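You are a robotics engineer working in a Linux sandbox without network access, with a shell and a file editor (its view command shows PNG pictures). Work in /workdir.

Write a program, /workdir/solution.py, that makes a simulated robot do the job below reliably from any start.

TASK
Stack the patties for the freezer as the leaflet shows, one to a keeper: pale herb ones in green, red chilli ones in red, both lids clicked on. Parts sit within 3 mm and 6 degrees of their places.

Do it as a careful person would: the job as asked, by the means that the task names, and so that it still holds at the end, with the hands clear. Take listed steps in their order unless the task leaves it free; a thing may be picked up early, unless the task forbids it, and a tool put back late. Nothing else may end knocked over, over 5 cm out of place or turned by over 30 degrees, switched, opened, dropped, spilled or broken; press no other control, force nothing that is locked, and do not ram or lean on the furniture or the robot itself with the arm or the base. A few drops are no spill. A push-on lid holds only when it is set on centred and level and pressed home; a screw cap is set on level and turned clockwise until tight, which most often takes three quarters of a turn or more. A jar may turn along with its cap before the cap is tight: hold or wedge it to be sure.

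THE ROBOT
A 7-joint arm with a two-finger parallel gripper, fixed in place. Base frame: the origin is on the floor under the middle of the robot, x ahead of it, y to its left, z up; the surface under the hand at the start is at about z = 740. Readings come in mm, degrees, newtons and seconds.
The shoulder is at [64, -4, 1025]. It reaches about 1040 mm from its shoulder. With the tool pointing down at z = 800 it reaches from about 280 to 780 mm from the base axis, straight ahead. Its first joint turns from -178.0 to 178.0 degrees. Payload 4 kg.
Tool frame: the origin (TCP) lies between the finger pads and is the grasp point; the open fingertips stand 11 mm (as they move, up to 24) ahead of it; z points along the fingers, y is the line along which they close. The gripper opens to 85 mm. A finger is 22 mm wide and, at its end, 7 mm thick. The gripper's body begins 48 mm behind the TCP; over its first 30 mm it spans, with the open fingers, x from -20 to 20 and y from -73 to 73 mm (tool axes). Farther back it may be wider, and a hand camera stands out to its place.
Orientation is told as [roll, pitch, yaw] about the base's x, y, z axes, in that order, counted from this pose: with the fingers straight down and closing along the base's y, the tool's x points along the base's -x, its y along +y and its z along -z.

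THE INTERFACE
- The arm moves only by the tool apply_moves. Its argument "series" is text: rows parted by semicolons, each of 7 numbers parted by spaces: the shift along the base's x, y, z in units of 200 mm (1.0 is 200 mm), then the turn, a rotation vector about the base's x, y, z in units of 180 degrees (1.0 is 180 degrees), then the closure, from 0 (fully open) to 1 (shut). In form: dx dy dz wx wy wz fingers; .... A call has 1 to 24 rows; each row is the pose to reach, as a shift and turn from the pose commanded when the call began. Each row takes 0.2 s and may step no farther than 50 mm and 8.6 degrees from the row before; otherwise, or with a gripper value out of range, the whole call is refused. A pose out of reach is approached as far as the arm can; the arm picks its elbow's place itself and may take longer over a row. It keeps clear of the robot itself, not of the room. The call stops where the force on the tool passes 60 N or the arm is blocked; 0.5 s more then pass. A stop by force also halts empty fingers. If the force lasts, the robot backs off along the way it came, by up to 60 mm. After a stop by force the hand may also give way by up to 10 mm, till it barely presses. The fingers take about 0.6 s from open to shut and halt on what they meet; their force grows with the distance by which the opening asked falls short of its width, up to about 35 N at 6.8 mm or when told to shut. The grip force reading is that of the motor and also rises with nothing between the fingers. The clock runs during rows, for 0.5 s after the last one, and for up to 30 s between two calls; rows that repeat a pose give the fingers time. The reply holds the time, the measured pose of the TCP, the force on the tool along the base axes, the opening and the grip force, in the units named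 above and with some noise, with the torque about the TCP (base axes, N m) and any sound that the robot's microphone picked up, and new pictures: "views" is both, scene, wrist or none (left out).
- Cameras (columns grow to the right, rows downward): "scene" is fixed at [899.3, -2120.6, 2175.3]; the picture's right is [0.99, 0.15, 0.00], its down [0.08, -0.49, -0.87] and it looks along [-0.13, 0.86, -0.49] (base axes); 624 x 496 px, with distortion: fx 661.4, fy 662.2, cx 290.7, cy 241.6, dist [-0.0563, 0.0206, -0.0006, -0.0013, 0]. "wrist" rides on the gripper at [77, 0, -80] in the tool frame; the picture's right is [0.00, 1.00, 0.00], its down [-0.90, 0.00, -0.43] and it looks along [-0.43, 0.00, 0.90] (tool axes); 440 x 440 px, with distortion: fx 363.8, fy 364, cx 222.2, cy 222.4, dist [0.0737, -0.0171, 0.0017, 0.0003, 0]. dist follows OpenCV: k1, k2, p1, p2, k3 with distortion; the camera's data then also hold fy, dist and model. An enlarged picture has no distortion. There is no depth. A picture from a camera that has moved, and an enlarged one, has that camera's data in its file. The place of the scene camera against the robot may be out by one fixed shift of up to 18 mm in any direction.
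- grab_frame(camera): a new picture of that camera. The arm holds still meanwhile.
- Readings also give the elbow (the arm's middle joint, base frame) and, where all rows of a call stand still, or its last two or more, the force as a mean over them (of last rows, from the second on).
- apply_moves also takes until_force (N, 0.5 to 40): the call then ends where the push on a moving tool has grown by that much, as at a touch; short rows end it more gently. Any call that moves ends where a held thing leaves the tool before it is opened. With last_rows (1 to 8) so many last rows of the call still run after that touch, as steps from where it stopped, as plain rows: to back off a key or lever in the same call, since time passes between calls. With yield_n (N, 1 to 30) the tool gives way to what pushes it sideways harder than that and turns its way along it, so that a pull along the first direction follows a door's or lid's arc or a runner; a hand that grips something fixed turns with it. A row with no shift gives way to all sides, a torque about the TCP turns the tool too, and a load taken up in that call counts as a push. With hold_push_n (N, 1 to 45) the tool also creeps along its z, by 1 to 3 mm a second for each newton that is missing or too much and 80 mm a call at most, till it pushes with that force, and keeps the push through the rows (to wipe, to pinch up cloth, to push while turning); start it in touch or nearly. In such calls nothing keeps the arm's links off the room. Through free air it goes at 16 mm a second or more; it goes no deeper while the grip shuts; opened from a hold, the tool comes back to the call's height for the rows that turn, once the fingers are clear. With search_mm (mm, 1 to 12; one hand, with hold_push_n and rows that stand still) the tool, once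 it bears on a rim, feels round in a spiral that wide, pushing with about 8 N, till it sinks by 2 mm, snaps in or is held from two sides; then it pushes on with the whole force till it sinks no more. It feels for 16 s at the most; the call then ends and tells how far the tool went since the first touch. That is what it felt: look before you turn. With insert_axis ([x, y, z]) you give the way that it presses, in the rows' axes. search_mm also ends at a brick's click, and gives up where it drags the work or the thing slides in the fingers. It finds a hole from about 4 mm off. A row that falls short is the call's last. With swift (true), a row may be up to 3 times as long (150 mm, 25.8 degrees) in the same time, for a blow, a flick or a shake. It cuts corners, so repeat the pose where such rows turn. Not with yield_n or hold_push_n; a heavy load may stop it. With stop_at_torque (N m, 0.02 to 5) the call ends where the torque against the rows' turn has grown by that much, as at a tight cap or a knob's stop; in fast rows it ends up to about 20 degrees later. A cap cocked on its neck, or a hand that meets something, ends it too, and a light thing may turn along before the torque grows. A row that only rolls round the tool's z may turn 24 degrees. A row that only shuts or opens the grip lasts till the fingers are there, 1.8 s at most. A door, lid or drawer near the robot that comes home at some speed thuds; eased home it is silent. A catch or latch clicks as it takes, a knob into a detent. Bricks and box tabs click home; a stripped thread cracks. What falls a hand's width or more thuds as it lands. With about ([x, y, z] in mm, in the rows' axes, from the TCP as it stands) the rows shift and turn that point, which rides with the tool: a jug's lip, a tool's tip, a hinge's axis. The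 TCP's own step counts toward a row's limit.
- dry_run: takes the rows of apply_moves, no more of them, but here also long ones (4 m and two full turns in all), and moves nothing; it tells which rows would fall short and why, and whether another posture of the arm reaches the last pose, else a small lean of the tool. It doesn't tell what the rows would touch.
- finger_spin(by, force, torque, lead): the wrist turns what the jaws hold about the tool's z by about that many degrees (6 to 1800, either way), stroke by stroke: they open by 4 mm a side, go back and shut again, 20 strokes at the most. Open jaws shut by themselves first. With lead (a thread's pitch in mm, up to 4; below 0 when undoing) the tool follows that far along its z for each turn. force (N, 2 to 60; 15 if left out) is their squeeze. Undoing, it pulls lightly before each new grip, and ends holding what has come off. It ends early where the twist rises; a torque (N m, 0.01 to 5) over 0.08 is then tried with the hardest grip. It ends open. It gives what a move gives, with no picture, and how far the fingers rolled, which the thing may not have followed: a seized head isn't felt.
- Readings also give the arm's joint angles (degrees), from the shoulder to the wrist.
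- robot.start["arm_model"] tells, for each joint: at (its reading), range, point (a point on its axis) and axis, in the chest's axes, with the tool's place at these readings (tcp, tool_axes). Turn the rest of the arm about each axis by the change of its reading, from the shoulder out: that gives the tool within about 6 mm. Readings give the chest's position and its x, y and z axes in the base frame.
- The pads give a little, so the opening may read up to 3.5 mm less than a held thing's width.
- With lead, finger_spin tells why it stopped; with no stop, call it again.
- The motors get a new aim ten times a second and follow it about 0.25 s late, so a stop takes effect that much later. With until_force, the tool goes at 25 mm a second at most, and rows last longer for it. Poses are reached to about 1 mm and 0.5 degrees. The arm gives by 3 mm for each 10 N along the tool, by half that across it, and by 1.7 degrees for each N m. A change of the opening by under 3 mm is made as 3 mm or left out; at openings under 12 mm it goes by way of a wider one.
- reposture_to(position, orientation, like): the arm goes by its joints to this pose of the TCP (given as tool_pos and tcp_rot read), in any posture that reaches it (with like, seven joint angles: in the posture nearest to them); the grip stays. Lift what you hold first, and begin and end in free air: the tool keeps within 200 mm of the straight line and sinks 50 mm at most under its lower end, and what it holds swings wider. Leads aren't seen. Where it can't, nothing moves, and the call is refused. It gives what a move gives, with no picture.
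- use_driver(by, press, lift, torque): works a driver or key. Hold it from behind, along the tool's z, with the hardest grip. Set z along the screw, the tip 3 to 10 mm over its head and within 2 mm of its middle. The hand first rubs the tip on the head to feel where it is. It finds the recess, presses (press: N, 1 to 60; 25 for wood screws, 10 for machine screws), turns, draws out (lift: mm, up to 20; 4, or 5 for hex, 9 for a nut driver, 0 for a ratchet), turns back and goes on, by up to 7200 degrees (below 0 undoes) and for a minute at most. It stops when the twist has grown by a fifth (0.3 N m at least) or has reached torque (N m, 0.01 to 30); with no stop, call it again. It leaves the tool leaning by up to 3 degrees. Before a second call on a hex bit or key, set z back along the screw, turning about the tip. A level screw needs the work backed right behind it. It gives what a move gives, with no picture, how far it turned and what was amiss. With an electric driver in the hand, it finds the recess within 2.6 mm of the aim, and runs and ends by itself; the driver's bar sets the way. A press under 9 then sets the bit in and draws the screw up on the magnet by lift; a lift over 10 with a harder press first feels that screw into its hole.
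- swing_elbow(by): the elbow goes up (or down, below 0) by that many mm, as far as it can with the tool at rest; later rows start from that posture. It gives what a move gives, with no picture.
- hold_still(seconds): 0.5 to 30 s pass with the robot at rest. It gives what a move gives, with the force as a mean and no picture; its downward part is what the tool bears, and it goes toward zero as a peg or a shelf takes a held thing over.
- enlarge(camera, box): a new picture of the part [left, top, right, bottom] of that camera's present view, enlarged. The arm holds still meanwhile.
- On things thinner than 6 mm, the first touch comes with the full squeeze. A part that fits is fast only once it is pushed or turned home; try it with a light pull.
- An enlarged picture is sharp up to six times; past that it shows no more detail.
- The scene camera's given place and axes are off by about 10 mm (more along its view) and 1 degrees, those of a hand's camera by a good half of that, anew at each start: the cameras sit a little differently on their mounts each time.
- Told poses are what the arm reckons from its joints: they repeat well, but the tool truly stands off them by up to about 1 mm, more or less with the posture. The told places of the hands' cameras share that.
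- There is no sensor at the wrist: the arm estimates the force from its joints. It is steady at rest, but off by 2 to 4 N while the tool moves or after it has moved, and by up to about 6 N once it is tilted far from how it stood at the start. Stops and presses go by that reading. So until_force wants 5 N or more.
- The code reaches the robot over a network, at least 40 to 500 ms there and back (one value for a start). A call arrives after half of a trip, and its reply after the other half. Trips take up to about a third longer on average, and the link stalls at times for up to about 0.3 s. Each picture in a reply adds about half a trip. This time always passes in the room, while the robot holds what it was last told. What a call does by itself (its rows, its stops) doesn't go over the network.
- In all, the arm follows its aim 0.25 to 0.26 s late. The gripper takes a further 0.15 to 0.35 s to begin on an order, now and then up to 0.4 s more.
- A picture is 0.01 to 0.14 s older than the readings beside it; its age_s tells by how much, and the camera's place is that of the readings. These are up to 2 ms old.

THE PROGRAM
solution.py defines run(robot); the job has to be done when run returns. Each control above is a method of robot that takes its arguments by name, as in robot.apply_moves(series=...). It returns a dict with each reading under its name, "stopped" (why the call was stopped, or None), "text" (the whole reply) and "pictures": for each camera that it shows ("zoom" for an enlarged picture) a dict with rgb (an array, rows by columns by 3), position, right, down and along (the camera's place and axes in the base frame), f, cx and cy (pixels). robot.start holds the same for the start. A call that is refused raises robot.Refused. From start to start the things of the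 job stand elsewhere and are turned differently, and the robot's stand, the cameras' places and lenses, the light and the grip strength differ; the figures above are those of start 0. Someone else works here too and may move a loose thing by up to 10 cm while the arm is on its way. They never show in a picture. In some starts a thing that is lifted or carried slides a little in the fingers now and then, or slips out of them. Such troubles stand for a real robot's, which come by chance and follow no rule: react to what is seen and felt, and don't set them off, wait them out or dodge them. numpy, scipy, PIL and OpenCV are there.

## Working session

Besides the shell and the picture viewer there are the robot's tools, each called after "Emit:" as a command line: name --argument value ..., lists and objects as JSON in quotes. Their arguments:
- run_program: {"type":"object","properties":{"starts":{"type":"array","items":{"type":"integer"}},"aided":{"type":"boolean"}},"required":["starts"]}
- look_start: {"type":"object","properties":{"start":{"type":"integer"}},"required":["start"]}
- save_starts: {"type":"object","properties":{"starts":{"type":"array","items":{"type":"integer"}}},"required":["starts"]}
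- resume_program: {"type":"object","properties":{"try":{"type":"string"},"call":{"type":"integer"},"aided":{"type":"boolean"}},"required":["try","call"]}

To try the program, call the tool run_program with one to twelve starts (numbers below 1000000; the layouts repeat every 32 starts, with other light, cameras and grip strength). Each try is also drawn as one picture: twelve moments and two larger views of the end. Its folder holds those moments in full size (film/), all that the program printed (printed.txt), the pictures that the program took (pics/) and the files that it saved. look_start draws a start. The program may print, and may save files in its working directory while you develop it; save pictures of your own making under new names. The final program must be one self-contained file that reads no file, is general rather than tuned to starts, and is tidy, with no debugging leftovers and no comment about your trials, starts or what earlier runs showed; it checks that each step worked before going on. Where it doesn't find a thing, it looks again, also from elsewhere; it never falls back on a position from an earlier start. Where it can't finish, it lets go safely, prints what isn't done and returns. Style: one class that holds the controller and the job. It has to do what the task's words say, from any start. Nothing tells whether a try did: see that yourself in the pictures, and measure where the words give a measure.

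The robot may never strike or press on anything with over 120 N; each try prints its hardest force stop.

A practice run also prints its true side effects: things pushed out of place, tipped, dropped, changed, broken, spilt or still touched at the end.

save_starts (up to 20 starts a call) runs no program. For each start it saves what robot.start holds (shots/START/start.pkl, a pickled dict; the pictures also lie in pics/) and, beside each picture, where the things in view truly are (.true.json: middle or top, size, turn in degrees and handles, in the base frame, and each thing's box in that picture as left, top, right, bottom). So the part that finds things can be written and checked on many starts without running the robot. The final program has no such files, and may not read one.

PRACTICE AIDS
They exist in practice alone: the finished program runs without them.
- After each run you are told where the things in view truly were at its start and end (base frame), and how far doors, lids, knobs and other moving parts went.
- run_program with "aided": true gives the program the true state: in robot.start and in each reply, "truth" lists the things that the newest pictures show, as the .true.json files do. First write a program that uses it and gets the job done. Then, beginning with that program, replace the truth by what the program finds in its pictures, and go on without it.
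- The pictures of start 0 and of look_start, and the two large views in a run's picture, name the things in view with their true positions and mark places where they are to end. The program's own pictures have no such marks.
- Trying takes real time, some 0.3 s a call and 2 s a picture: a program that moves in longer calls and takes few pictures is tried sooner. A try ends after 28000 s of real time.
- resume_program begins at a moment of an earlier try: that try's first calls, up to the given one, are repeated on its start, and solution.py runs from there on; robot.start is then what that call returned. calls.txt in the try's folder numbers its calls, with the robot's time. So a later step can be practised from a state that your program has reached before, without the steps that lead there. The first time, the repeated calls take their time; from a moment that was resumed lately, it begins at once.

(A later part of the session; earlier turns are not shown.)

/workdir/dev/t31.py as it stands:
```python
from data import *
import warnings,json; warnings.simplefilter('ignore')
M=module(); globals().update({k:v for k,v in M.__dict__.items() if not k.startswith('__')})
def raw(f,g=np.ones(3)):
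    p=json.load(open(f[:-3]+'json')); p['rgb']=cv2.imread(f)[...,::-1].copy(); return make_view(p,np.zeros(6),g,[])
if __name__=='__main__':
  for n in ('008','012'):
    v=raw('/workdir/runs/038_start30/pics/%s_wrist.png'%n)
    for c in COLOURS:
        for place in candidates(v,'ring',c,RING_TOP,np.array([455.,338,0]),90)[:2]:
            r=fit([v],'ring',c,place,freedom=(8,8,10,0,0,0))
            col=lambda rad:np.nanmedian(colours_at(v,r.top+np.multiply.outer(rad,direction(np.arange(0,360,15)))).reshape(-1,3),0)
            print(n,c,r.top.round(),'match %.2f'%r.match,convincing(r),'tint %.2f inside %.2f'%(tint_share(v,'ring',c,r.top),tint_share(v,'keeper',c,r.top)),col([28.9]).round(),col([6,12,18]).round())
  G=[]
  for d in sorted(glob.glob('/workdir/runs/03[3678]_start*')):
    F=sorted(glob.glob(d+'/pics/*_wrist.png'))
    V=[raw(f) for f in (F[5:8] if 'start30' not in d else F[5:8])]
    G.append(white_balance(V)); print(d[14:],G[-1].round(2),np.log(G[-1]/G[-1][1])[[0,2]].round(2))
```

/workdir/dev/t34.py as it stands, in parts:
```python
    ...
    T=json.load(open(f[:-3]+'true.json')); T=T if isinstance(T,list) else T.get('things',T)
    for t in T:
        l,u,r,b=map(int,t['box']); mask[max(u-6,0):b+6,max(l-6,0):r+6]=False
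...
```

```bash
cd /workdir; cat src/b_robot.py | head -420
```

```text
# ---------------------------------------------------------------- the hand and the arm

SHOULDER = np.array([60.0, 0.0, 1025.0])
UPPER_ARM, FOREARM, HAND_LENGTH = 421.0, 314.0, 312.0  # the last from the wrist to the TCP
DOWNWARD = Rotation.from_matrix(np.diag([-1.0, 1.0, -1.0]))  # the tool's axes at zero roll, pitch and yaw
SURVEY_HEIGHT = 1120.0
HEADROOM = 18.0  # under a travelling hand; a load may slide down in the fingers
STATIONS = ([(400, angle) for angle in range(-45, 91, 45)] + [(540, angle) for angle in range(66, -90, -22)]
            + [(670, angle) for angle in range(-77, 100, 22)])  # radius and bearing, to look for the holder from
TURNS = (0, 17, -17, 34, -34, 51, -51, 68, -68, 85, -85)  # of the hand about the vertical, from facing outward
LEANS = np.arange(-30, 69, 2)  # of the fingers, from straight down toward the camera's side
OVERTURNED = 45  # a thing that slants more is stood up before it is used

# opening: to go round the thing; width: between the pads; depth: how far down they hold it.
GRIPS = {
    "keeper": Record(opening=74.0, width=60.0, depth=20.0, squeeze=55.0),
    "patty": Record(opening=63.0, width=50.0, depth=10.5, squeeze=49.4),
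    "lid": Record(opening=42.0, width=21.0, depth=13.0, squeeze=0.0),
}
NESTING = 6.0  # how deep a keeper's foot or a lid's plug goes into the rim below
PATTY_DEPTH = 8.0  # how far a patty's top lies under its keeper's rim
STEPS = ("keeper", "patty") * 3 + ("lid",)


def bearing(place):
    return np.degrees(np.arctan2(place[1], place[0] - SHOULDER[0]))


def polar(radius, angle, height):
    return SHOULDER * [1, 1, 0] + radius * direction(angle) + height * UP


def spin(angle):
    return Rotation.from_euler("z", angle, degrees=True)


def attitude(heading, lean=0.0):
    """The tool's axes with the camera on the side of heading and the fingers leaning that way."""
    return spin(heading + 180) * Rotation.from_euler("y", lean, degrees=True) * DOWNWARD


def reachable(position, axes):
    """Whether the arm takes this pose with its elbow up and no joint near its end."""
    fingers = axes.apply(UP)
    wrist = position - HAND_LENGTH * fingers - SHOULDER
    span = np.linalg.norm(wrist)
    if not 275 < span < 712 or np.hypot(*wrist[:2]) < 190:
        return False
    dip = np.arccos((span ** 2 + FOREARM ** 2 - UPPER_ARM ** 2) / (2 * span * FOREARM))
    forearm = Rotation.from_rotvec(dip * unit(np.cross(UP, wrist))).apply(wrist / span)
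    return forearm @ fingers > np.cos(np.radians(112))


def fingertip(opening):
    """How far the fingertips stand ahead of the TCP."""
    return np.interp(opening, [20, 40, 50, 60, 70, 85], [24, 22.4, 20.8, 19, 16.2, 11])


def finger_points(opening, spare=0.0):
    """Points on the two fingers, in the tool's frame."""
    section = np.array([(0, 0), (7, 0), (0, -18), (9, -18), (0, -37), (15, -37), (0, -55), (28, -55)])
    return [np.array([(x, side * (opening / 2 + y), fingertip(opening) + z + spare)
                      for x in (-11 - spare, 0, 11 + spare) for y, z in section]) for side in (-1, 1)]


def hand_points(opening):
    """Points on the fingers, the gripper's body, the camera and the wrist, in the tool's frame."""
    body = np.mgrid[-20:20:2j, -73:73:9j, -48:-48:1j].reshape(3, -1).T
    camera = np.mgrid[40:105:4j, -28:28:3j, -52:-52:1j].reshape(3, -1).T
    wrist = [48 * direction(np.arange(0, 360, 30)) - UP * back for back in (78, 130, 190, 250, 310)]
    return np.concatenate(finger_points(opening) + [body, camera] + wrist)


def grip_for(thing):
    """A lid is taken by its knob, but by its edge, like a keeper, when it lies overturned."""
    return GRIPS["keeper" if thing.kind == "lid" and slant(thing.axis) > OVERTURNED else thing.kind]


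def grasp_pose(thing, turn, lean):
    """The tool's pose for taking a thing with the hand turned and leaning so."""
    grip, axes = grip_for(thing), attitude(bearing(thing.top) + turn, lean)
    if slant(thing.axis) > OVERTURNED:
        _, start, end = max(SHAPES[thing.kind].blocks)
        return thing.top - thing.axis * (start + end) / 2 - axes.apply([0, 0, fingertip(grip.width) - 9]), axes
    slope = axes.inv().apply(thing.axis)[0]
    depth = grip.depth - (0 if thing.kind == "patty" else (11 - 7 * abs(slope)) * abs(slope))
    return thing.top - thing.axis * depth - axes.apply([-7 * slope, 0, fingertip(grip.width)]), axes


def best_lean(axis):
    """The hand's lean that brings an axis, given in the tool's frame, nearest to upright; also the slant left."""
    lean = LEANS[(direction(LEANS) @ [-axis[2], axis[0], 0]).argmax()]
    return lean, slant(attitude(0, lean).apply(axis))


def name(kind, colour):
    return f"{'herb' if colour == 'green' else 'chilli'} patty" if kind == "patty" else f"{colour} {kind}"


class PattyStacker:
    """The robot's controller and the job. A step that goes wrong raises RuntimeError."""

    def __init__(self, robot):
        self.robot = robot
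        self.reply = robot.start
        self.opening = 85.0
        self.mount = np.zeros(6)
        self.gains = np.ones(3)
        self.leaflet = None
        self.stacks = {}  # by colour: the middle of the uppermost rim
        self.done = {colour: 0 for colour in COLOURS}
        self.plates = []
        self.things = []  # loose keepers, patties and lids
        self.spots = []  # places that are known to be on the table
        self.mishap = None  # where the hand was when something last went wrong
        self.held = None  # the thing in the hand, its pose in the tool's frame
        self.snapped = False  # whether the lid last taken has been heard to click

    # ------------------------------------------------------------ moving

    @property
    def position(self):
        return np.array(self.reply["tool_pos"], float)

    @property
    def axes(self):
        return Rotation.from_euler("xyz", self.reply["tcp_rot"], degrees=True) * DOWNWARD

    def send(self, rows, **options):
        """One call; each row is a shift and a turn from the pose last commanded."""
        series = ";".join(" ".join(f"{value:.6f}" for value in (*shift / 200, *turn / 180, 1 - self.opening / 85))
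                          for shift, turn in rows)
        self.reply = self.robot.apply_moves(series=series, **options)
        self.snapped |= "snap" in self.reply["text"]
        stopped = self.reply["stopped"]
        if stopped and "left the tool" in stopped:
            if self.held:
                self.held = None
                raise RuntimeError("it slipped out of the fingers")
        elif stopped and "until_force" not in options:
            raise RuntimeError(f"the arm stopped: {stopped}")

    def follow(self, poses, look=False):
        """Move through these poses, more gently with a load; with look, end with a picture."""
        stride, swing = (30, 6) if self.held else (45, 8)
        steps = [(self.position, self.axes)]
        for position, axes in poses:
            start, start_axes = steps[-1]
            turn = (axes * start_axes.inv()).as_rotvec(degrees=True)
            count = int(max(np.linalg.norm(position - start) / stride, np.linalg.norm(turn) / swing)) + 1
            steps += [(start + (position - start) * share,
                       Rotation.from_rotvec(turn * share, degrees=True) * start_axes)
                      for share in np.arange(1, count + 1) / count]
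        steps = steps[1:] + steps[-1:] * (2 if look else 1)
        while steps:
            batch, steps = steps[:18], steps[18:]
            self.send([(position - self.position, (axes * self.axes.inv()).as_rotvec(degrees=True))
                       for position, axes in batch], **({"views": "wrist"} if look and not steps else {}))
            if np.linalg.norm(batch[-1][0] - self.position) > 4:
                raise RuntimeError("the arm fell short of its aim")
        return self.view() if look else None

    def go(self, position, axes=None, look=False):
        return self.follow([(position, self.axes if axes is None else axes)], look)

    def rise(self, height, look=False):
        """Go straight up, as far as the arm reaches."""
        while height > 5 and not reachable(self.position + height * UP, self.axes):
            height -= 5
        return self.go(self.position + height * UP, look=look)

    def feel_down(self, depth, stride=4.0, force=7):
        """Go down by depth or until something is touched; tells whether it was."""
        count = int(max(depth, 0) / stride) + 1
        self.send([(-UP * depth * row / count, np.zeros(3)) for row in range(1, count + 1)], until_force=force)
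        return bool(self.reply["stopped"])

    def set_fingers(self, opening):
        self.opening = opening
        self.send([(np.zeros(3), np.zeros(3))])

    def unwind(self, angle):
        """Take the empty hand up and in at this bearing, with the elbow up and the wrist untwisted."""
        with suppress(RuntimeError):
            self.rise(SURVEY_HEIGHT - self.position[2])
        self.reply = self.robot.reposture_to(
            position=polar(400, angle, SURVEY_HEIGHT).tolist(), like=[angle, 10, 0, 80, 0, 90, 0],
            orientation=(attitude(angle) * DOWNWARD.inv()).as_euler("xyz", degrees=True).tolist())

    def travel(self, position, axes, look=False):
        """Go there round the robot's column, no higher than it takes to clear what is on the table."""
        joints = self.reply["joint angles"]
        if not self.held and (abs(joints[2]) > 65 or abs(joints[4]) > 80):
            self.unwind(bearing(self.position))
        start, shares = self.position, np.linspace(0, 1, 25)
        angles = np.linspace(bearing(start), bearing(position), len(shares))
        ends = Rotation.concatenate([spin(-angles[0]) * self.axes, spin(-angles[-1]) * axes])
        turns = [np.degrees(np.arctan2(side[0], -side[1])) for side in ends.apply([0, 1, 0])]
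        leaning = Slerp([0, 1], Rotation.concatenate([spin(-turn) * end for turn, end in zip(turns, ends)]))
        headings = angles + np.interp(shares, [0, 1], turns)
        attitudes = [spin(heading) * leaning(share) for heading, share in zip(headings, shares)]
        radii = np.linspace(apart(start, SHOULDER), apart(position, SHOULDER), len(shares))
        routes = []
        for detour in (0, 50, 100, 160, 230):
            bend = detour * np.minimum(1, 1.3 * np.sin(np.pi * shares))
            path = np.array([polar(*place) for place in
                             zip(radii - bend, angles, np.linspace(start[2], position[2], len(shares)))])
            gaps = [self.clearance(place, turn, 12, floor=TABLE + 36) for place, turn in zip(path, attitudes)]
            needed = path[:, 2] + np.maximum(HEADROOM - np.array(gaps), 0)
            path[:, 2] = (needed[None] - 0.5 * np.maximum(apart(path[:, None], path[None]) - 30, 0)).max(1)
            for place, turn, least in zip(path, attitudes, needed):
                while place[2] > least and not reachable(place, turn):
                    place[2] = max(place[2] - 10, least)
            blocked = sum(not reachable(place, turn) for place, turn in zip(path, attitudes))
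            over = self.held and any(apart(path, rim).min() < 55
                                     for colour, rim in self.stacks.items() if colour != self.held.colour)
            routes.append((300 * blocked + 60 * bool(over) + path[:, 2].max() + 0.1 * detour, path))
        path = min(routes, key=lambda route: route[0])[1]
        poses = [(path[0], attitudes[0])]
        for pose in zip(path[1:-1], attitudes[1:-1]):
            if np.linalg.norm(pose[0] - poses[-1][0]) > 20 or (pose[1] * poses[-1][1].inv()).magnitude() > 0.08:
                poses.append(pose)
        return self.follow(poses + [(path[-1], axes), (position, axes)], look)

    # ------------------------------------------------------------ what stands where

    def on_holder(self, points, margin):
        if not self.stacks:
            return np.zeros(np.shape(points)[:-1], bool)
        green, red = (self.stacks[colour] * [1, 1, 0] for colour in COLOURS)
        along, offset = unit(red - green), points - (green + red) / 2
        return ((abs(offset @ along) < HOLDER.length / 2 + margin)
                & (abs(offset @ np.cross(UP, along) + HOLDER.ring_offset) < HOLDER.width / 2 + margin))

    def support(self, place):
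        """The height of the surface on which a thing there stands."""
        for plate in self.plates:
            if apart(place, plate.top) < SHAPES["plate"].radius:
                return TABLE + np.interp(apart(place, plate.top), [50, 90], [5, 11])
        return HOLDER.top if self.on_holder(place, 0) else TABLE

    def skyline(self, points, margin, ignore=None):
        """For each point, the height of the tallest thing within margin of it."""
        heights = [np.where(self.on_holder(points, margin), HOLDER.top, TABLE)]
        for plate in self.plates:
            distance = apart(points, plate.top)
            heights.append((TABLE + np.interp(distance + margin, [72, 93], [5, 13]))
                           * (distance < SHAPES["plate"].radius + margin))
        for colour, rim in self.stacks.items():
            lid = SHAPES["lid"].height - NESTING if self.done[colour] == len(STEPS) else 0
            heights.append((rim[2] + lid) * (apart(points, rim) < SHAPES["ring"].radius + margin))
        for thing in self.things:
            if thing is not ignore:
                shape, tilt = SHAPES[thing.kind], np.hypot(*thing.axis[:2])
                highest = middle(thing)[2] + shape.height / 2 * abs(thing.axis[2]) + shape.radius * tilt
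                heights.append(highest * (apart(points, middle(thing)) < shape.radius + 5 * tilt + margin))
        if self.leaflet:
            offset, room = points - self.leaflet.foot, margin + 15
            back = offset @ direction(self.leaflet.facing) + room
            over = abs(offset @ direction(self.leaflet.facing + 90)) < LEAFLET.width / 2 + room
            heights.append((TABLE + LEAFLET.height * np.clip(back / LEAFLET.depth, 0, 1))
                           * (over & (back < LEAFLET.depth + 2 * room)))
        return np.max(heights, 0)

    def clearance(self, position, axes, margin, opening=None, ignore=None, loaded=True, floor=TABLE):
        """The least gap under the hand and its load in this pose."""
        points = hand_points(opening or max(self.opening, self.reply["grip_width"]))
        if self.held and loaded:
            shape = SHAPES[self.held.kind]
            points = np.concatenate([points, cylinder(self.held.top, self.held.axis, shape.radius, shape.height)])
        points = position + axes.apply(points)
        return (points[:, 2] - np.maximum(self.skyline(points, margin, ignore), floor)).min()

    # ------------------------------------------------------------ looking

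    def view(self):
        fingers = [self.position + self.axes.apply(finger) for finger in finger_points(self.reply["grip_width"], 1)]
        return make_view(self.reply["pictures"]["wrist"], self.mount, self.gains, fingers)

    def look(self):
        return self.go(self.position, look=True)

    def look_at(self, target, distance, turn=0, lean=20, aside=0.0):
        """A picture with target a little above its middle, or aside, and at about this distance."""
        sight = unit(np.array([-0.33, aside, 0.94]))
        for further in range(0, 200, 40):
            for outward in range(0, 41, 8):
                tip = Rotation.from_rotvec(direction(bearing(target) - 90) * outward, degrees=True)
                for share in (1, 0.5, 0):
                    axes = tip * attitude(bearing(target) + turn, lean * share)
                    position = target - axes.apply(sight * (distance + further) + [77, 0, -80])
                    if reachable(position, axes) and self.clearance(position, axes, 15) > 15:
                        return self.travel(position, axes, look=True)
        raise RuntimeError("there is no place to look from")

    def look_down(self, radius, angle):
        return self.go(polar(radius, angle, SURVEY_HEIGHT), attitude(angle, 29), look=True)

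    def observe(self, view):
        """Bring the lists of plates and loose things up to date from one picture."""
        hide(view, leaflet_face(self.leaflet))
        for colour, rim in self.stacks.items():
            if self.done[colour]:
                hide(view, cylinder(rim, UP, 36, rim[2] - HOLDER.top))
        drop = view.origin[2] - TABLE
        centre, reach = view.origin + view.axes[:, 2] * drop / -view.axes[2, 2], 0.85 * drop
        for plate in find(view, "plate", None, centre, reach, lambda place: TABLE):
            twins = [other for other in self.plates if apart(other.top, plate.top) < 150]
            if not twins or plate.seen > twins[0].seen or apart(plate.top, twins[0].top) > 12:
                self.plates = [other for other in self.plates if apart(other.top, plate.top) >= 150] + [plate]
        known = [thing for thing in self.things if not in_full_view(view, thing) or self.still_there(view, thing)]
        seen = [thing for kind in GRIPS for colour in COLOURS
                for thing in find(view, kind, colour, centre, reach, self.support)
                if apart(thing.top, self.stacks[colour]) < 650 and not self.on_holder(thing.top, 10)]
        self.things = likeliest(known + [thing for thing in likeliest(seen) if thing.seen > 0.8])

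    def still_there(self, view, thing):
        """Measure a listed thing anew; tells whether it is there."""
        now = fit([view], thing.kind, thing.colour, thing.top, thing.axis, NEARBY)
        if min(now.seen, now.match) < 0.62 or tint_share(view, thing.kind, thing.colour, now.top, now.axis) < 0.3:
            return False
        thing.top = now.top
        return True

    def loose(self, kind, colour):
        return [thing for thing in self.things if (thing.kind, thing.colour) == (kind, colour)]

    def forget(self, thing):
        self.things = [other for other in self.things if other is not thing]

    def survey(self):
        """Find the holder and the leaflet, calibrate the camera on the rings, and list the things."""
        self.unwind(0.0)
        self.set_fingers(85)
        views, sightings = [], []
        for radius, angle in STATIONS:
            if sightings and radius > 400:
                break
            view = self.look_down(radius, angle)
            views.append(view)
            sightings += [(view, ring) for ring in find_rings(view, polar(radius + 100, angle, 0), 350, 14)]
        if not sightings:
            raise RuntimeError("the holder was not found")
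        self.mount, rings, _ = solve_mount(sightings, self.gains)
        holder = rings.mean(0)
        views += [self.look_down(620, bearing(holder) + turn) for turn in (32, 0, -32)]
        self.gains = white_balance(views[-3:])
        for view in views:
            develop(view, self.mount, self.gains)
        self.leaflet = find_leaflet(views)
        sightings += [(view, ring) for view in views[-3:] for ring in find_rings(view, holder, 150, 0)]
        self.calibrate(holder, sightings)
        for view in views:
            develop(view, self.mount, self.gains)
        self.leaflet = find_leaflet(views)
        for view in views + views:
            self.observe(view)
        places = [thing.top * [1, 1, 0] + TABLE * UP for thing in self.things]
        self.spots = [(one + other) / 2 for index, one in enumerate(places) for other in places[index:]]

    def calibrate(self, holder, sightings):
        """Look at the rings from several sides and work out how the camera sits on its mount."""
        for _ in range(3):
            for viewpoint in ((300, -70, 10, 0.15), (230, 0, 5), (300, 70, 10, -0.15), (240, 20, 25)):
                view = self.look_at(holder, *viewpoint)
                sightings += [(view, ring) for ring in find_rings(view, holder, 180, 14)]
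            if len(sightings) < 6:
                continue
            mount, rings, misfit = solve_mount(sightings, self.gains)
            if misfit < 2.5:
                self.mount, self.stacks = mount, dict(zip(COLOURS, rings))
                return
            holder, sightings = np.mean([ring.top for _, ring in sightings[-2:]], 0), []
        raise RuntimeError("the pictures of the holder do not agree")

    def examine(self, spot, kind, colour):
        """Look at a spot from three sides for such a thing lying in any pose, and list it."""
        spot = np.array([*spot[:2], self.skyline(spot, 20) + 10])
        views = [self.look_at(spot, 270, turn, lean) for turn, lean in ((-70, -10), (70, -10), (0, 25))]
        found = poses_near(views, kind, colour, spot, lambda points: self.skyline(points, -8))
        self.things = likeliest(self.things + found[:1])

    def search(self, kind, colour):
        """Look round until such a thing is listed; after a mishap, until all that are still to be stacked are."""
        wanted = 1 if self.mishap is None else STEPS[self.done[colour]:].count(kind)
        places = [polar(radius, bearing(self.stacks[colour]) + turn, TABLE)
                  for radius in (400, 720, 560, 840) for turn in (0, 25, -25, 50, -50)]
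        examined = []
        if self.mishap is not None:
            places = sorted(places + [np.array([*self.mishap[:2], TABLE])], key=lambda place: apart(place, self.mishap))
        for place in places:
            if len(self.loose(kind, colour)) >= wanted:
                break
            view = self.look_at(place, 400)
            self.observe(view)
            for thing in self.things:
                hide(view, cylinder(thing.top, thing.axis, SHAPES[thing.kind].radius + 2, SHAPES[thing.kind].height))
            spots = [spot for spot in patches(view, kind, colour)
                     if apart(spot, self.stacks[colour]) < 650 and not self.on_holder(spot, 0)]
            if self.mishap is not None:
                spots = sorted(spots + [self.mishap], key=lambda spot: apart(spot, self.mishap))
            for spot in spots:
                if len(self.loose(kind, colour)) < wanted and all(apart(spot, other) > 60 for other in examined):
                    examined.append(spot)
                    self.examine(spot, kind, colour)
        self.mishap = None
        if not self.loose(kind, colour):
            raise LookupError(f"no {name(kind, colour)} was found")

    # ------------------------------------------------------------ picking up

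    def deliverable(self, colour, axis):
        """Whether a thing held with this axis, in the tool's frame, can be taken straight to its stack."""
        rim, lean = self.stacks[colour], best_lean(axis)[0]
        return -15 < lean < 45 and any(reachable(rim + 85 * UP, attitude(bearing(rim) + turn, lean))
                                       for turn in (0, 51))

    def plan_grasp(self, thing):
```

```bash
cd /workdir; cat src/b_robot.py | sed -n '421,900p'
```

```text
        """The turn and lean of the hand that leave most room and suit where the thing is to go."""
        options = []
        for turn in range(-150, 151, 10) if slant(thing.axis) > 8 else TURNS:
            if abs(thing.axis @ direction(bearing(thing.top) + turn + 90)) > 0.14:
                continue
            for lean in LEANS[::3]:
                position, axes = grasp_pose(thing, turn, lean)
                if not (reachable(position, axes) and reachable(position + 55 * UP, axes)):
                    continue
                room = sum(self.clearance(position, axes, margin, grip_for(thing).opening, thing) > 0.8
                           for margin in (0, 2, 4, 7, 11))
                axis = axes.inv().apply(thing.axis)
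                righted, left = best_lean(axis)
                if slant(thing.axis) > OVERTURNED:
                    cost = 3 * left + abs(lean) / 3 + abs(righted) / 3
                else:
                    cost = 3 * left + max(righted, -2 * righted) + abs(turn * lean) / 25
                    cost += 0 if self.deliverable(thing.colour, axis) else 80
                if room:
                    options.append((cost + (90, 50, 25, 8, 0)[room - 1] + abs(turn) / 12, turn, lean))
        if not options:
            raise RuntimeError("the fingers cannot get at it")
        return min(options)[1:]

    def hover(self, thing, height):
        """Bring the open fingers to this height over where they will take the thing; gives the grasp and a picture."""
        grasp, self.opening = self.plan_grasp(thing), grip_for(thing).opening
        position, axes = grasp_pose(thing, *grasp)
        return grasp, self.travel(position + height * UP, axes, look=True)

    def descend_on(self, thing, overview):
        """Lower the open fingers round a thing; tells whether it was there and nothing was in their way."""
        grasp, view = self.hover(thing, 50)
        free = fit([view, overview], thing.kind, thing.colour, thing.top, thing.axis, ANY_POSE)
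        askew = abs(middle(free) - middle(thing))[2] > 3 or slant(free.axis) > (10 if thing.kind == "patty" else 4)
        if thing.views == 1 and (askew or not convincing(free)) or not self.still_there(view, thing):
            return False
        position, axes = grasp_pose(thing, *grasp)
        height = 45 if slant(thing.axis) > 8 else grip_for(thing).depth + 8
        if self.still_there(self.go(position + height * UP, axes, look=True), thing):
            position, axes = grasp_pose(thing, *grasp)
            self.go(np.array([*position[:2], self.position[2]]), axes)
            for force in (7, 11):  # in some postures the arm's own friction reads as a light touch
                if not self.feel_down(self.position[2] - position[2], force=force):
                    return True
        self.rise(50)
        return False

    def approach(self, kind, colour):
        """Bring the open fingers round such a thing; it may be moved meanwhile, so keep looking."""
        place, doubted = self.stacks[colour], []
        for _ in range(8):
            self.search(kind, colour)
            thing = min(self.loose(kind, colour), key=lambda thing: apart(thing.top, place) - 10 * slant(thing.axis))
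            self.opening, self.mishap, place = 85.0, thing.top, thing.top
            overview = self.look_at(place, 240)
            self.observe(deepcopy(overview))
            thing = min(self.loose(kind, colour), key=lambda thing: apart(thing.top, place), default=None)
            if thing and apart(thing.top, place) < 60:
                if self.descend_on(thing, overview):
                    self.mishap = None
                    return thing
                self.forget(thing)
                if any(apart(thing.top, other) < 20 for other in doubted):
                    self.examine(thing.top, kind, colour)
                doubted.append(thing.top)
        raise RuntimeError("it could not be approached")

    def grip_softly(self):
        """Close on a patty just enough to hold it: any further, and the jaws squeeze with a force that dents."""
        squeeze = GRIPS["patty"].squeeze
        for attempt in range(30):
            self.set_fingers(squeeze)
            force = self.reply["finger_force"]
            self.reply = self.robot.hold_still(seconds=0.5)
            force = (force + self.reply["finger_force"]) / 2
            if max(0.75 - 0.05 * attempt, 0.5) < force < 8:
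                return
            if force < 0.3 and attempt > 7:
                squeeze -= 0.25
            self.set_fingers(GRIPS["patty"].opening)
        raise RuntimeError("the fingers get no hold on it")

    def pick(self, kind, colour):
        """Take such a thing and lift it; tells whether it is held so that it can be stacked."""
        thing = self.approach(kind, colour)
        grip, self.snapped = grip_for(thing), False
        if kind == "patty":
            self.grip_softly()
        else:
            self.set_fingers(grip.squeeze)
            if abs(self.reply["grip_width"] - grip.width) > 2.5:
                raise RuntimeError("the fingers closed to the wrong width")
        freedom = (5, 5, 0, 0, 0, 0) if slant(thing.axis) < 1 else (4, 4, 2, 8, 8, 8)
        gripped = fit([self.look()], kind, colour, thing.top, thing.axis, freedom)
        if gripped.match < 0.55:
            raise RuntimeError("it is not between the fingers")
        self.forget(thing)
        top, axis = self.axes.inv().apply([gripped.top - self.position, gripped.axis])
        self.held = Record(kind=kind, colour=colour, grip=grip, top=top, axis=unit(axis * [1, 0, 1]))
        self.check_held(self.rise(25, look=True))
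        tolerated = 4 if kind == "lid" else OVERTURNED  # the fingers do not level a lid by its knob
        return slant(thing.axis) <= tolerated and self.deliverable(colour, self.held.axis)

    def check_held(self, view):
        """Measure how the thing sits in the fingers now; tells whether it has slid."""
        held = self.held
        if self.reply["grip_width"] < held.grip.width - 4:
            self.held = None
            raise RuntimeError("it has gone from the fingers")
        top, axis = self.position + self.axes.apply(held.top), self.axes.apply(held.axis)
        frame, tilt = self.axes.as_matrix(), 4 if held.kind == "patty" else 14
        still = fit([view], held.kind, held.colour, top, axis, (0.8, 0.5, 1.2, 0, 1, 0), frame)
        slid = max((fit([view], held.kind, held.colour, top - sag * UP, axis, (8, 0.5, 8, 0, tilt, 0), frame)
                    for sag in (0, held.grip.depth - 8)), key=lambda thing: thing.score)
        if max(still.match, slid.match) < 0.55:
            raise RuntimeError("it is no longer held properly")
        if slid.score < (1.7 if held.kind == "patty" else 1.35) * still.score:
            return False
        held.top, held.axis = self.axes.inv().apply([slid.top - self.position, slid.axis])
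        return True

    # ------------------------------------------------------------ setting down

    def carry_pose(self, place, turn):
        """The tool's pose that holds the load level with the middle of its underside at place."""
        axes = attitude(bearing(place) + turn)
        axes = upright(axes.apply(self.held.axis)).inv() * axes
        return place + SHAPES[self.held.kind].height * UP - axes.apply(self.held.top), axes

    def viewpoint(self, rim, turn):
        """Where the load has to be for the camera to see the rim past it."""
        return rim + 22 * UP - 62 * direction(bearing(rim) + turn)

    def plan_delivery(self, rim):
        """The hand's turn at the stack that leaves most room, and the extra height needed to wait there."""
        options = []
        for turn in TURNS:
            seated, waiting = self.carry_pose(rim, turn), self.carry_pose(self.viewpoint(rim, turn), turn)
            if reachable(*seated) and reachable(*waiting) and reachable(seated[0] + 40 * UP, seated[1]):
                lift = max(0, HEADROOM - self.clearance(*waiting, 8))
                room = self.clearance(seated[0] + 22 * UP, seated[1], 12, self.held.grip.opening, loaded=False)
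                over = any(0 < apart(other, rim) and apart(other, self.viewpoint(rim, turn)) < 75
                           for other in self.stacks.values())
                options.append((lift + 10 * max(0, 20 - room) + 15 * over + abs(turn) / 10, turn, lift))
        if not options:
            raise RuntimeError("the stack is out of reach")
        return min(options)[1:]

    def sight_rim(self, view, colour, reach):
        """Measure the uppermost rim of a stack anew; tells how far it has moved, or None if it is not there."""
        rim, kind = self.stacks[colour], "rim" if self.done[colour] else "ring"
        for place in [rim] + candidates(view, kind, colour, rim[2], rim, reach):
            found = fit([view], kind, colour, place)
            if found.seen > 0.45 and found.match > 0.63 and tint_share(view, kind, colour, found.top) > 0.6:
                self.stacks[colour] = np.array([*found.top[:2], rim[2]])
                return apart(found.top, rim)
        return None

    def find_stacks(self):
        """Look for both stacks from farther off, in case the holder has been moved."""
        for colour in COLOURS:
            if self.done[colour] < len(STEPS):
                self.sight_rim(self.look_at(self.stacks[colour], 300), colour, 130)

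    def line_up(self):
        """Bring the load to just above its stack; gives the hand's turn there."""
        colour = self.held.colour
        for _ in range(5):
            turn, lift = self.plan_delivery(self.stacks[colour])
            view = self.travel(*self.carry_pose(self.viewpoint(self.stacks[colour], turn) + lift * UP, turn), look=True)
            self.check_held(view)
            moved = self.sight_rim(view, colour, 50)
            if moved is None:
                self.find_stacks()
            elif moved < 4:
                over = self.stacks[colour]
                self.check_held(self.follow([self.carry_pose(over + (22 + lift) * UP, turn),
                                             self.carry_pose(over + 10 * UP, turn)], look=True))
                return turn
        raise RuntimeError("the stack's rim was not found")

    def underside(self):
        held = self.held
        return self.position + self.axes.apply(held.top - held.axis * SHAPES[held.kind].height)

    def seat(self):
        """Lower a keeper or lid until it has gone into the rim below."""
        for attempt, nudge in enumerate(((0, 0, 0), (0, 0, 0), (1.2, 0, 0), (-0.6, 1, 0), (-0.6, -1, 0))):
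            turn = self.line_up()
            rim = self.stacks[self.held.colour]
            for _ in range(2):
                self.go(*self.carry_pose(rim + nudge + 3 * UP, turn))
            self.feel_down(NESTING + 9, stride=1.0, force=10 if attempt else 6)
            self.check_held(self.look())
            if self.underside()[2] < rim[2] - 2:
                return
            self.rise(20)
        raise RuntimeError("it does not go into the rim")

    def click(self):
        """Press the lid harder and harder until it is heard to snap home; tells whether it did."""
        start, depth = self.position[2], 0.0
        while not self.snapped and depth < 40 and self.reply["contact_force"][2] < 50:
            self.send([(-UP * row, np.zeros(3)) for row in (1.5, 3.0)])
            depth += 3
        self.send([(UP * (depth - (start - self.position[2])), np.zeros(3))])
        return self.snapped

    def lower_patty(self):
        """Dip the patty into its keeper until the fingers, which do not fit inside, are just over the rim."""
        for _ in range(3):
            turn = self.line_up()
            rim = self.stacks[self.held.colour]
            position, axes = self.carry_pose(rim + 3 * UP, turn)
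            for _ in range(2):
                self.go(position, axes)
            lowest = min((position + axes.apply(finger))[:, 2].min() for finger in finger_points(GRIPS["patty"].width))
            self.feel_down(lowest - rim[2] - 1.5, stride=1.5, force=6)
            if not self.check_held(self.look()):
                return
            self.rise(20)

    def release(self):
        opening, self.held = self.held.grip.opening, None
        self.set_fingers(opening)

    def stand_on_table(self):
        """Set the load down on a free spot within easy reach, as nearly upright as the hand can turn it."""
        held, options = self.held, []
        lean, outline = best_lean(held.axis)[0], hull(held)
        for spot in self.spots:
            room = sum(self.skyline(spot, margin) == TABLE for margin in (45, 60, 80))
            for turn in TURNS[::2] if room else ():
                axes = attitude(bearing(spot) + turn, lean)
                position = spot - axes.apply(middle(held)) * [1, 1, 0] - axes.apply(outline)[:, 2].min() * UP
                if (reachable(position, axes) and reachable(position + 80 * UP, axes)
                        and self.clearance(position, axes, 20, held.grip.opening, loaded=False) > 1):
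                    cost = apart(spot, self.position) / 3 + 2 * max(abs(apart(spot, SHOULDER) - 560), 100) + abs(turn)
                    options.append((cost - 150 * room, len(options), position, axes))
        if not options:
            raise RuntimeError("there is no free spot on the table")
        position, axes = min(options)[2:]
        self.travel(position + 25 * UP, axes)
        self.go(position + 6 * UP, axes)
        self.feel_down(5.5 if held.kind == "patty" else 12, stride=1.5, force=6)
        self.mishap = self.position
        self.release()
        self.unwind(bearing(self.position))

    def clear_hand(self):
        """Leave the hand empty and free."""
        self.mishap = self.position
        if self.held:
            try:
                self.stand_on_table()
                return
            except (RuntimeError, self.robot.Refused):
                if self.held:
                    self.feel_down(min(self.clearance(self.position, self.axes, 0) - 1, 90))
        self.held = None
        self.set_fingers(min(self.reply["grip_width"] + 14, 85))
        self.unwind(bearing(self.position))

    def centre_patty(self, colour):
        """Close the fingers just over the rim from three sides, so that a patty caught on it drops in."""
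        rim = self.stacks[colour]
        lean = next((lean for lean in range(0, 43, 6) if reachable(rim + 60 * UP, attitude(bearing(rim), lean))), 42)
        for turn in (0, 60, -60):
            axes = attitude(bearing(rim) + turn, lean)
            tips = axes.apply(np.concatenate(finger_points(53)))
            position = rim - axes.apply([0, 0, fingertip(53)]) * [1, 1, 0] + (2 - tips[:, 2].min()) * UP
            if reachable(position, axes) and self.clearance(position, axes, 3, 85) > 1:
                self.opening = 85.0
                self.travel(position + 35 * UP, axes)
                if not self.feel_down(35, force=5):
                    self.set_fingers(54)
                    self.set_fingers(85)
                self.rise(35)

    # ------------------------------------------------------------ the job

    def in_place(self, view, kind, colour):
        """Whether the picture shows such a thing sitting properly on top of its stack."""
        rim = self.stacks[colour]
        if kind == "patty":
            edge = fit([view], "rim", colour, rim)
            patty = fit([view], kind, colour, edge.top - PATTY_DEPTH * UP)
            rim_free = convincing(edge) and tint_share(view, "rim", colour, edge.top) > 0.85
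            return rim_free and apart(patty.top, edge.top) < 4 and tint_share(view, kind, colour, patty.top) > 0.4
        top = rim + (SHAPES[kind].height - NESTING) * UP
        found = fit([view], kind, colour, top, freedom=(2.5, 2.5, 1.5, 0, 0, 0))
        askew = fit([view], kind, colour, top, freedom=(4, 4, 6, 8, 8, 0))
        if not convincing(found) or askew.score > 1.2 * found.score:
            return False
        if kind == "keeper":
            self.stacks[colour] = np.array([*found.top[:2], top[2]])
        return kind == "keeper" or self.snapped

    def arrived(self, kind, colour):
        """After trouble, look at the stack from above: the thing may have ended up in its place."""
        rim = self.stacks[colour]
        for turn in (0, 40, -40):
            view = self.look_at(rim, 200, turn)
            if self.in_place(view, kind, colour):
                return True
            caught = kind == "patty" and tint_share(view, kind, colour, rim + 15 * UP) > 0.4
            if caught:
                self.centre_patty(colour)
        if caught:
            raise RuntimeError("it is caught in the keeper's mouth")
        return False

    def stack(self, kind, colour):
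        """Take such a thing and set it on its stack."""
        for _ in range(5):
            if self.pick(kind, colour):
                break
            self.stand_on_table()
        else:
            raise RuntimeError("no grip on it suits the stack")
        if kind == "patty":
            self.lower_patty()
        else:
            self.seat()
        if kind == "lid" and not self.click():
            raise RuntimeError("it did not click")
        self.release()
        if not self.in_place(self.rise(65, look=True), kind, colour):
            raise RuntimeError("it does not sit properly")

    def add(self, kind, colour):
        """Put one more thing on a stack, trying again where it fails."""
        for attempt in range(10):
            try:
                if attempt:
                    self.clear_hand()
                if not (attempt and self.arrived(kind, colour)):
                    self.stack(kind, colour)
                return
            except (RuntimeError, self.robot.Refused) as trouble:
                print(f"{name(kind, colour)}: {trouble}")
        raise RuntimeError(f"gave up on the {name(kind, colour)}")

    def work(self):
        try:
            self.survey()
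            for kind in STEPS:
                for colour in COLOURS:
                    self.add(kind, colour)
                    self.done[colour] += 1
            print("Both stacks are filled and closed.")
        except (RuntimeError, LookupError, self.robot.Refused) as trouble:
            missing = [name(kind, colour) for colour in COLOURS for kind in STEPS[self.done[colour]:]]
            print(f"Stopped: {trouble}. Not stacked: {', '.join(missing)}.")
        with suppress(RuntimeError, self.robot.Refused):
            self.clear_hand()


def run(robot):
    PattyStacker(robot).work()
```

```bash
cd /workdir/dev; sed -i "s/    for t in T:/    for t in [t for t in T if 'box' in t]:/" t34.py; OMP_NUM_THREADS=1 python3 t34.py; cat build.sh sum.sh
```

```text
98
bright median 56.00 low [(245, 31.0), (249, 36.0), (218, 43.0), (256, 43.0)] high [(269, 85.0), (224, 84.0), (235, 82.0), (289, 78.0)]
r-g median 0.32 low [(220, 0.13), (224, 0.24), (230, 0.25), (267, 0.25)] high [(248, 0.41), (203, 0.41), (216, 0.39), (246, 0.38)]
g-b median 0.37 low [(220, 0.21), (269, 0.24), (230, 0.25), (224, 0.26)] high [(246, 0.51), (250, 0.49), (233, 0.48), (292, 0.47)]
noise median 1.04 low [(269, 0.47), (290, 0.5), (250, 0.55), (200, 0.55)] high [(249, 2.67), (251, 2.56), (214, 2.4), (233, 2.35)]
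sharp median 2.39 low [(271, 1.74), (203, 1.77), (218, 1.81), (235, 1.82)] high [(251, 3.33), (269, 3.1), (240, 2.99), (245, 2.95)]
clipped median 0.11 low [(206, 0.0), (207, 0.0), (205, 0.0), (211, 0.0)] high [(269, 29.79), (270, 9.78), (276, 8.07), (209, 7.75)]
cd /workdir; cat src/a_vision.py src/b_robot.py > solution.py; [ "$1" = dev ] && cat dev/trace.py >> solution.py; python3 -c "import ast;ast.parse(open('/workdir/solution.py').read())"; wc -l solution.py
cd /workdir/runs; for d in $1_start*; do echo "== $d $(tail -1 $d/printed.txt)"; grep -h "not there\|search\|examine\|EVENT\|RAISED\|PRINT\|check_held (<>) -> True\|find_stacks\|stand_on\|centre_patty\|-> None$" $d/notes.txt | grep -v "heard: snap\|Both stacks" | cut -c1-${2:-200} | head -${3:-30}; done
```

```bash
cd /workdir; sh dev/build.sh dev
```

```text
1324 solution.py
```

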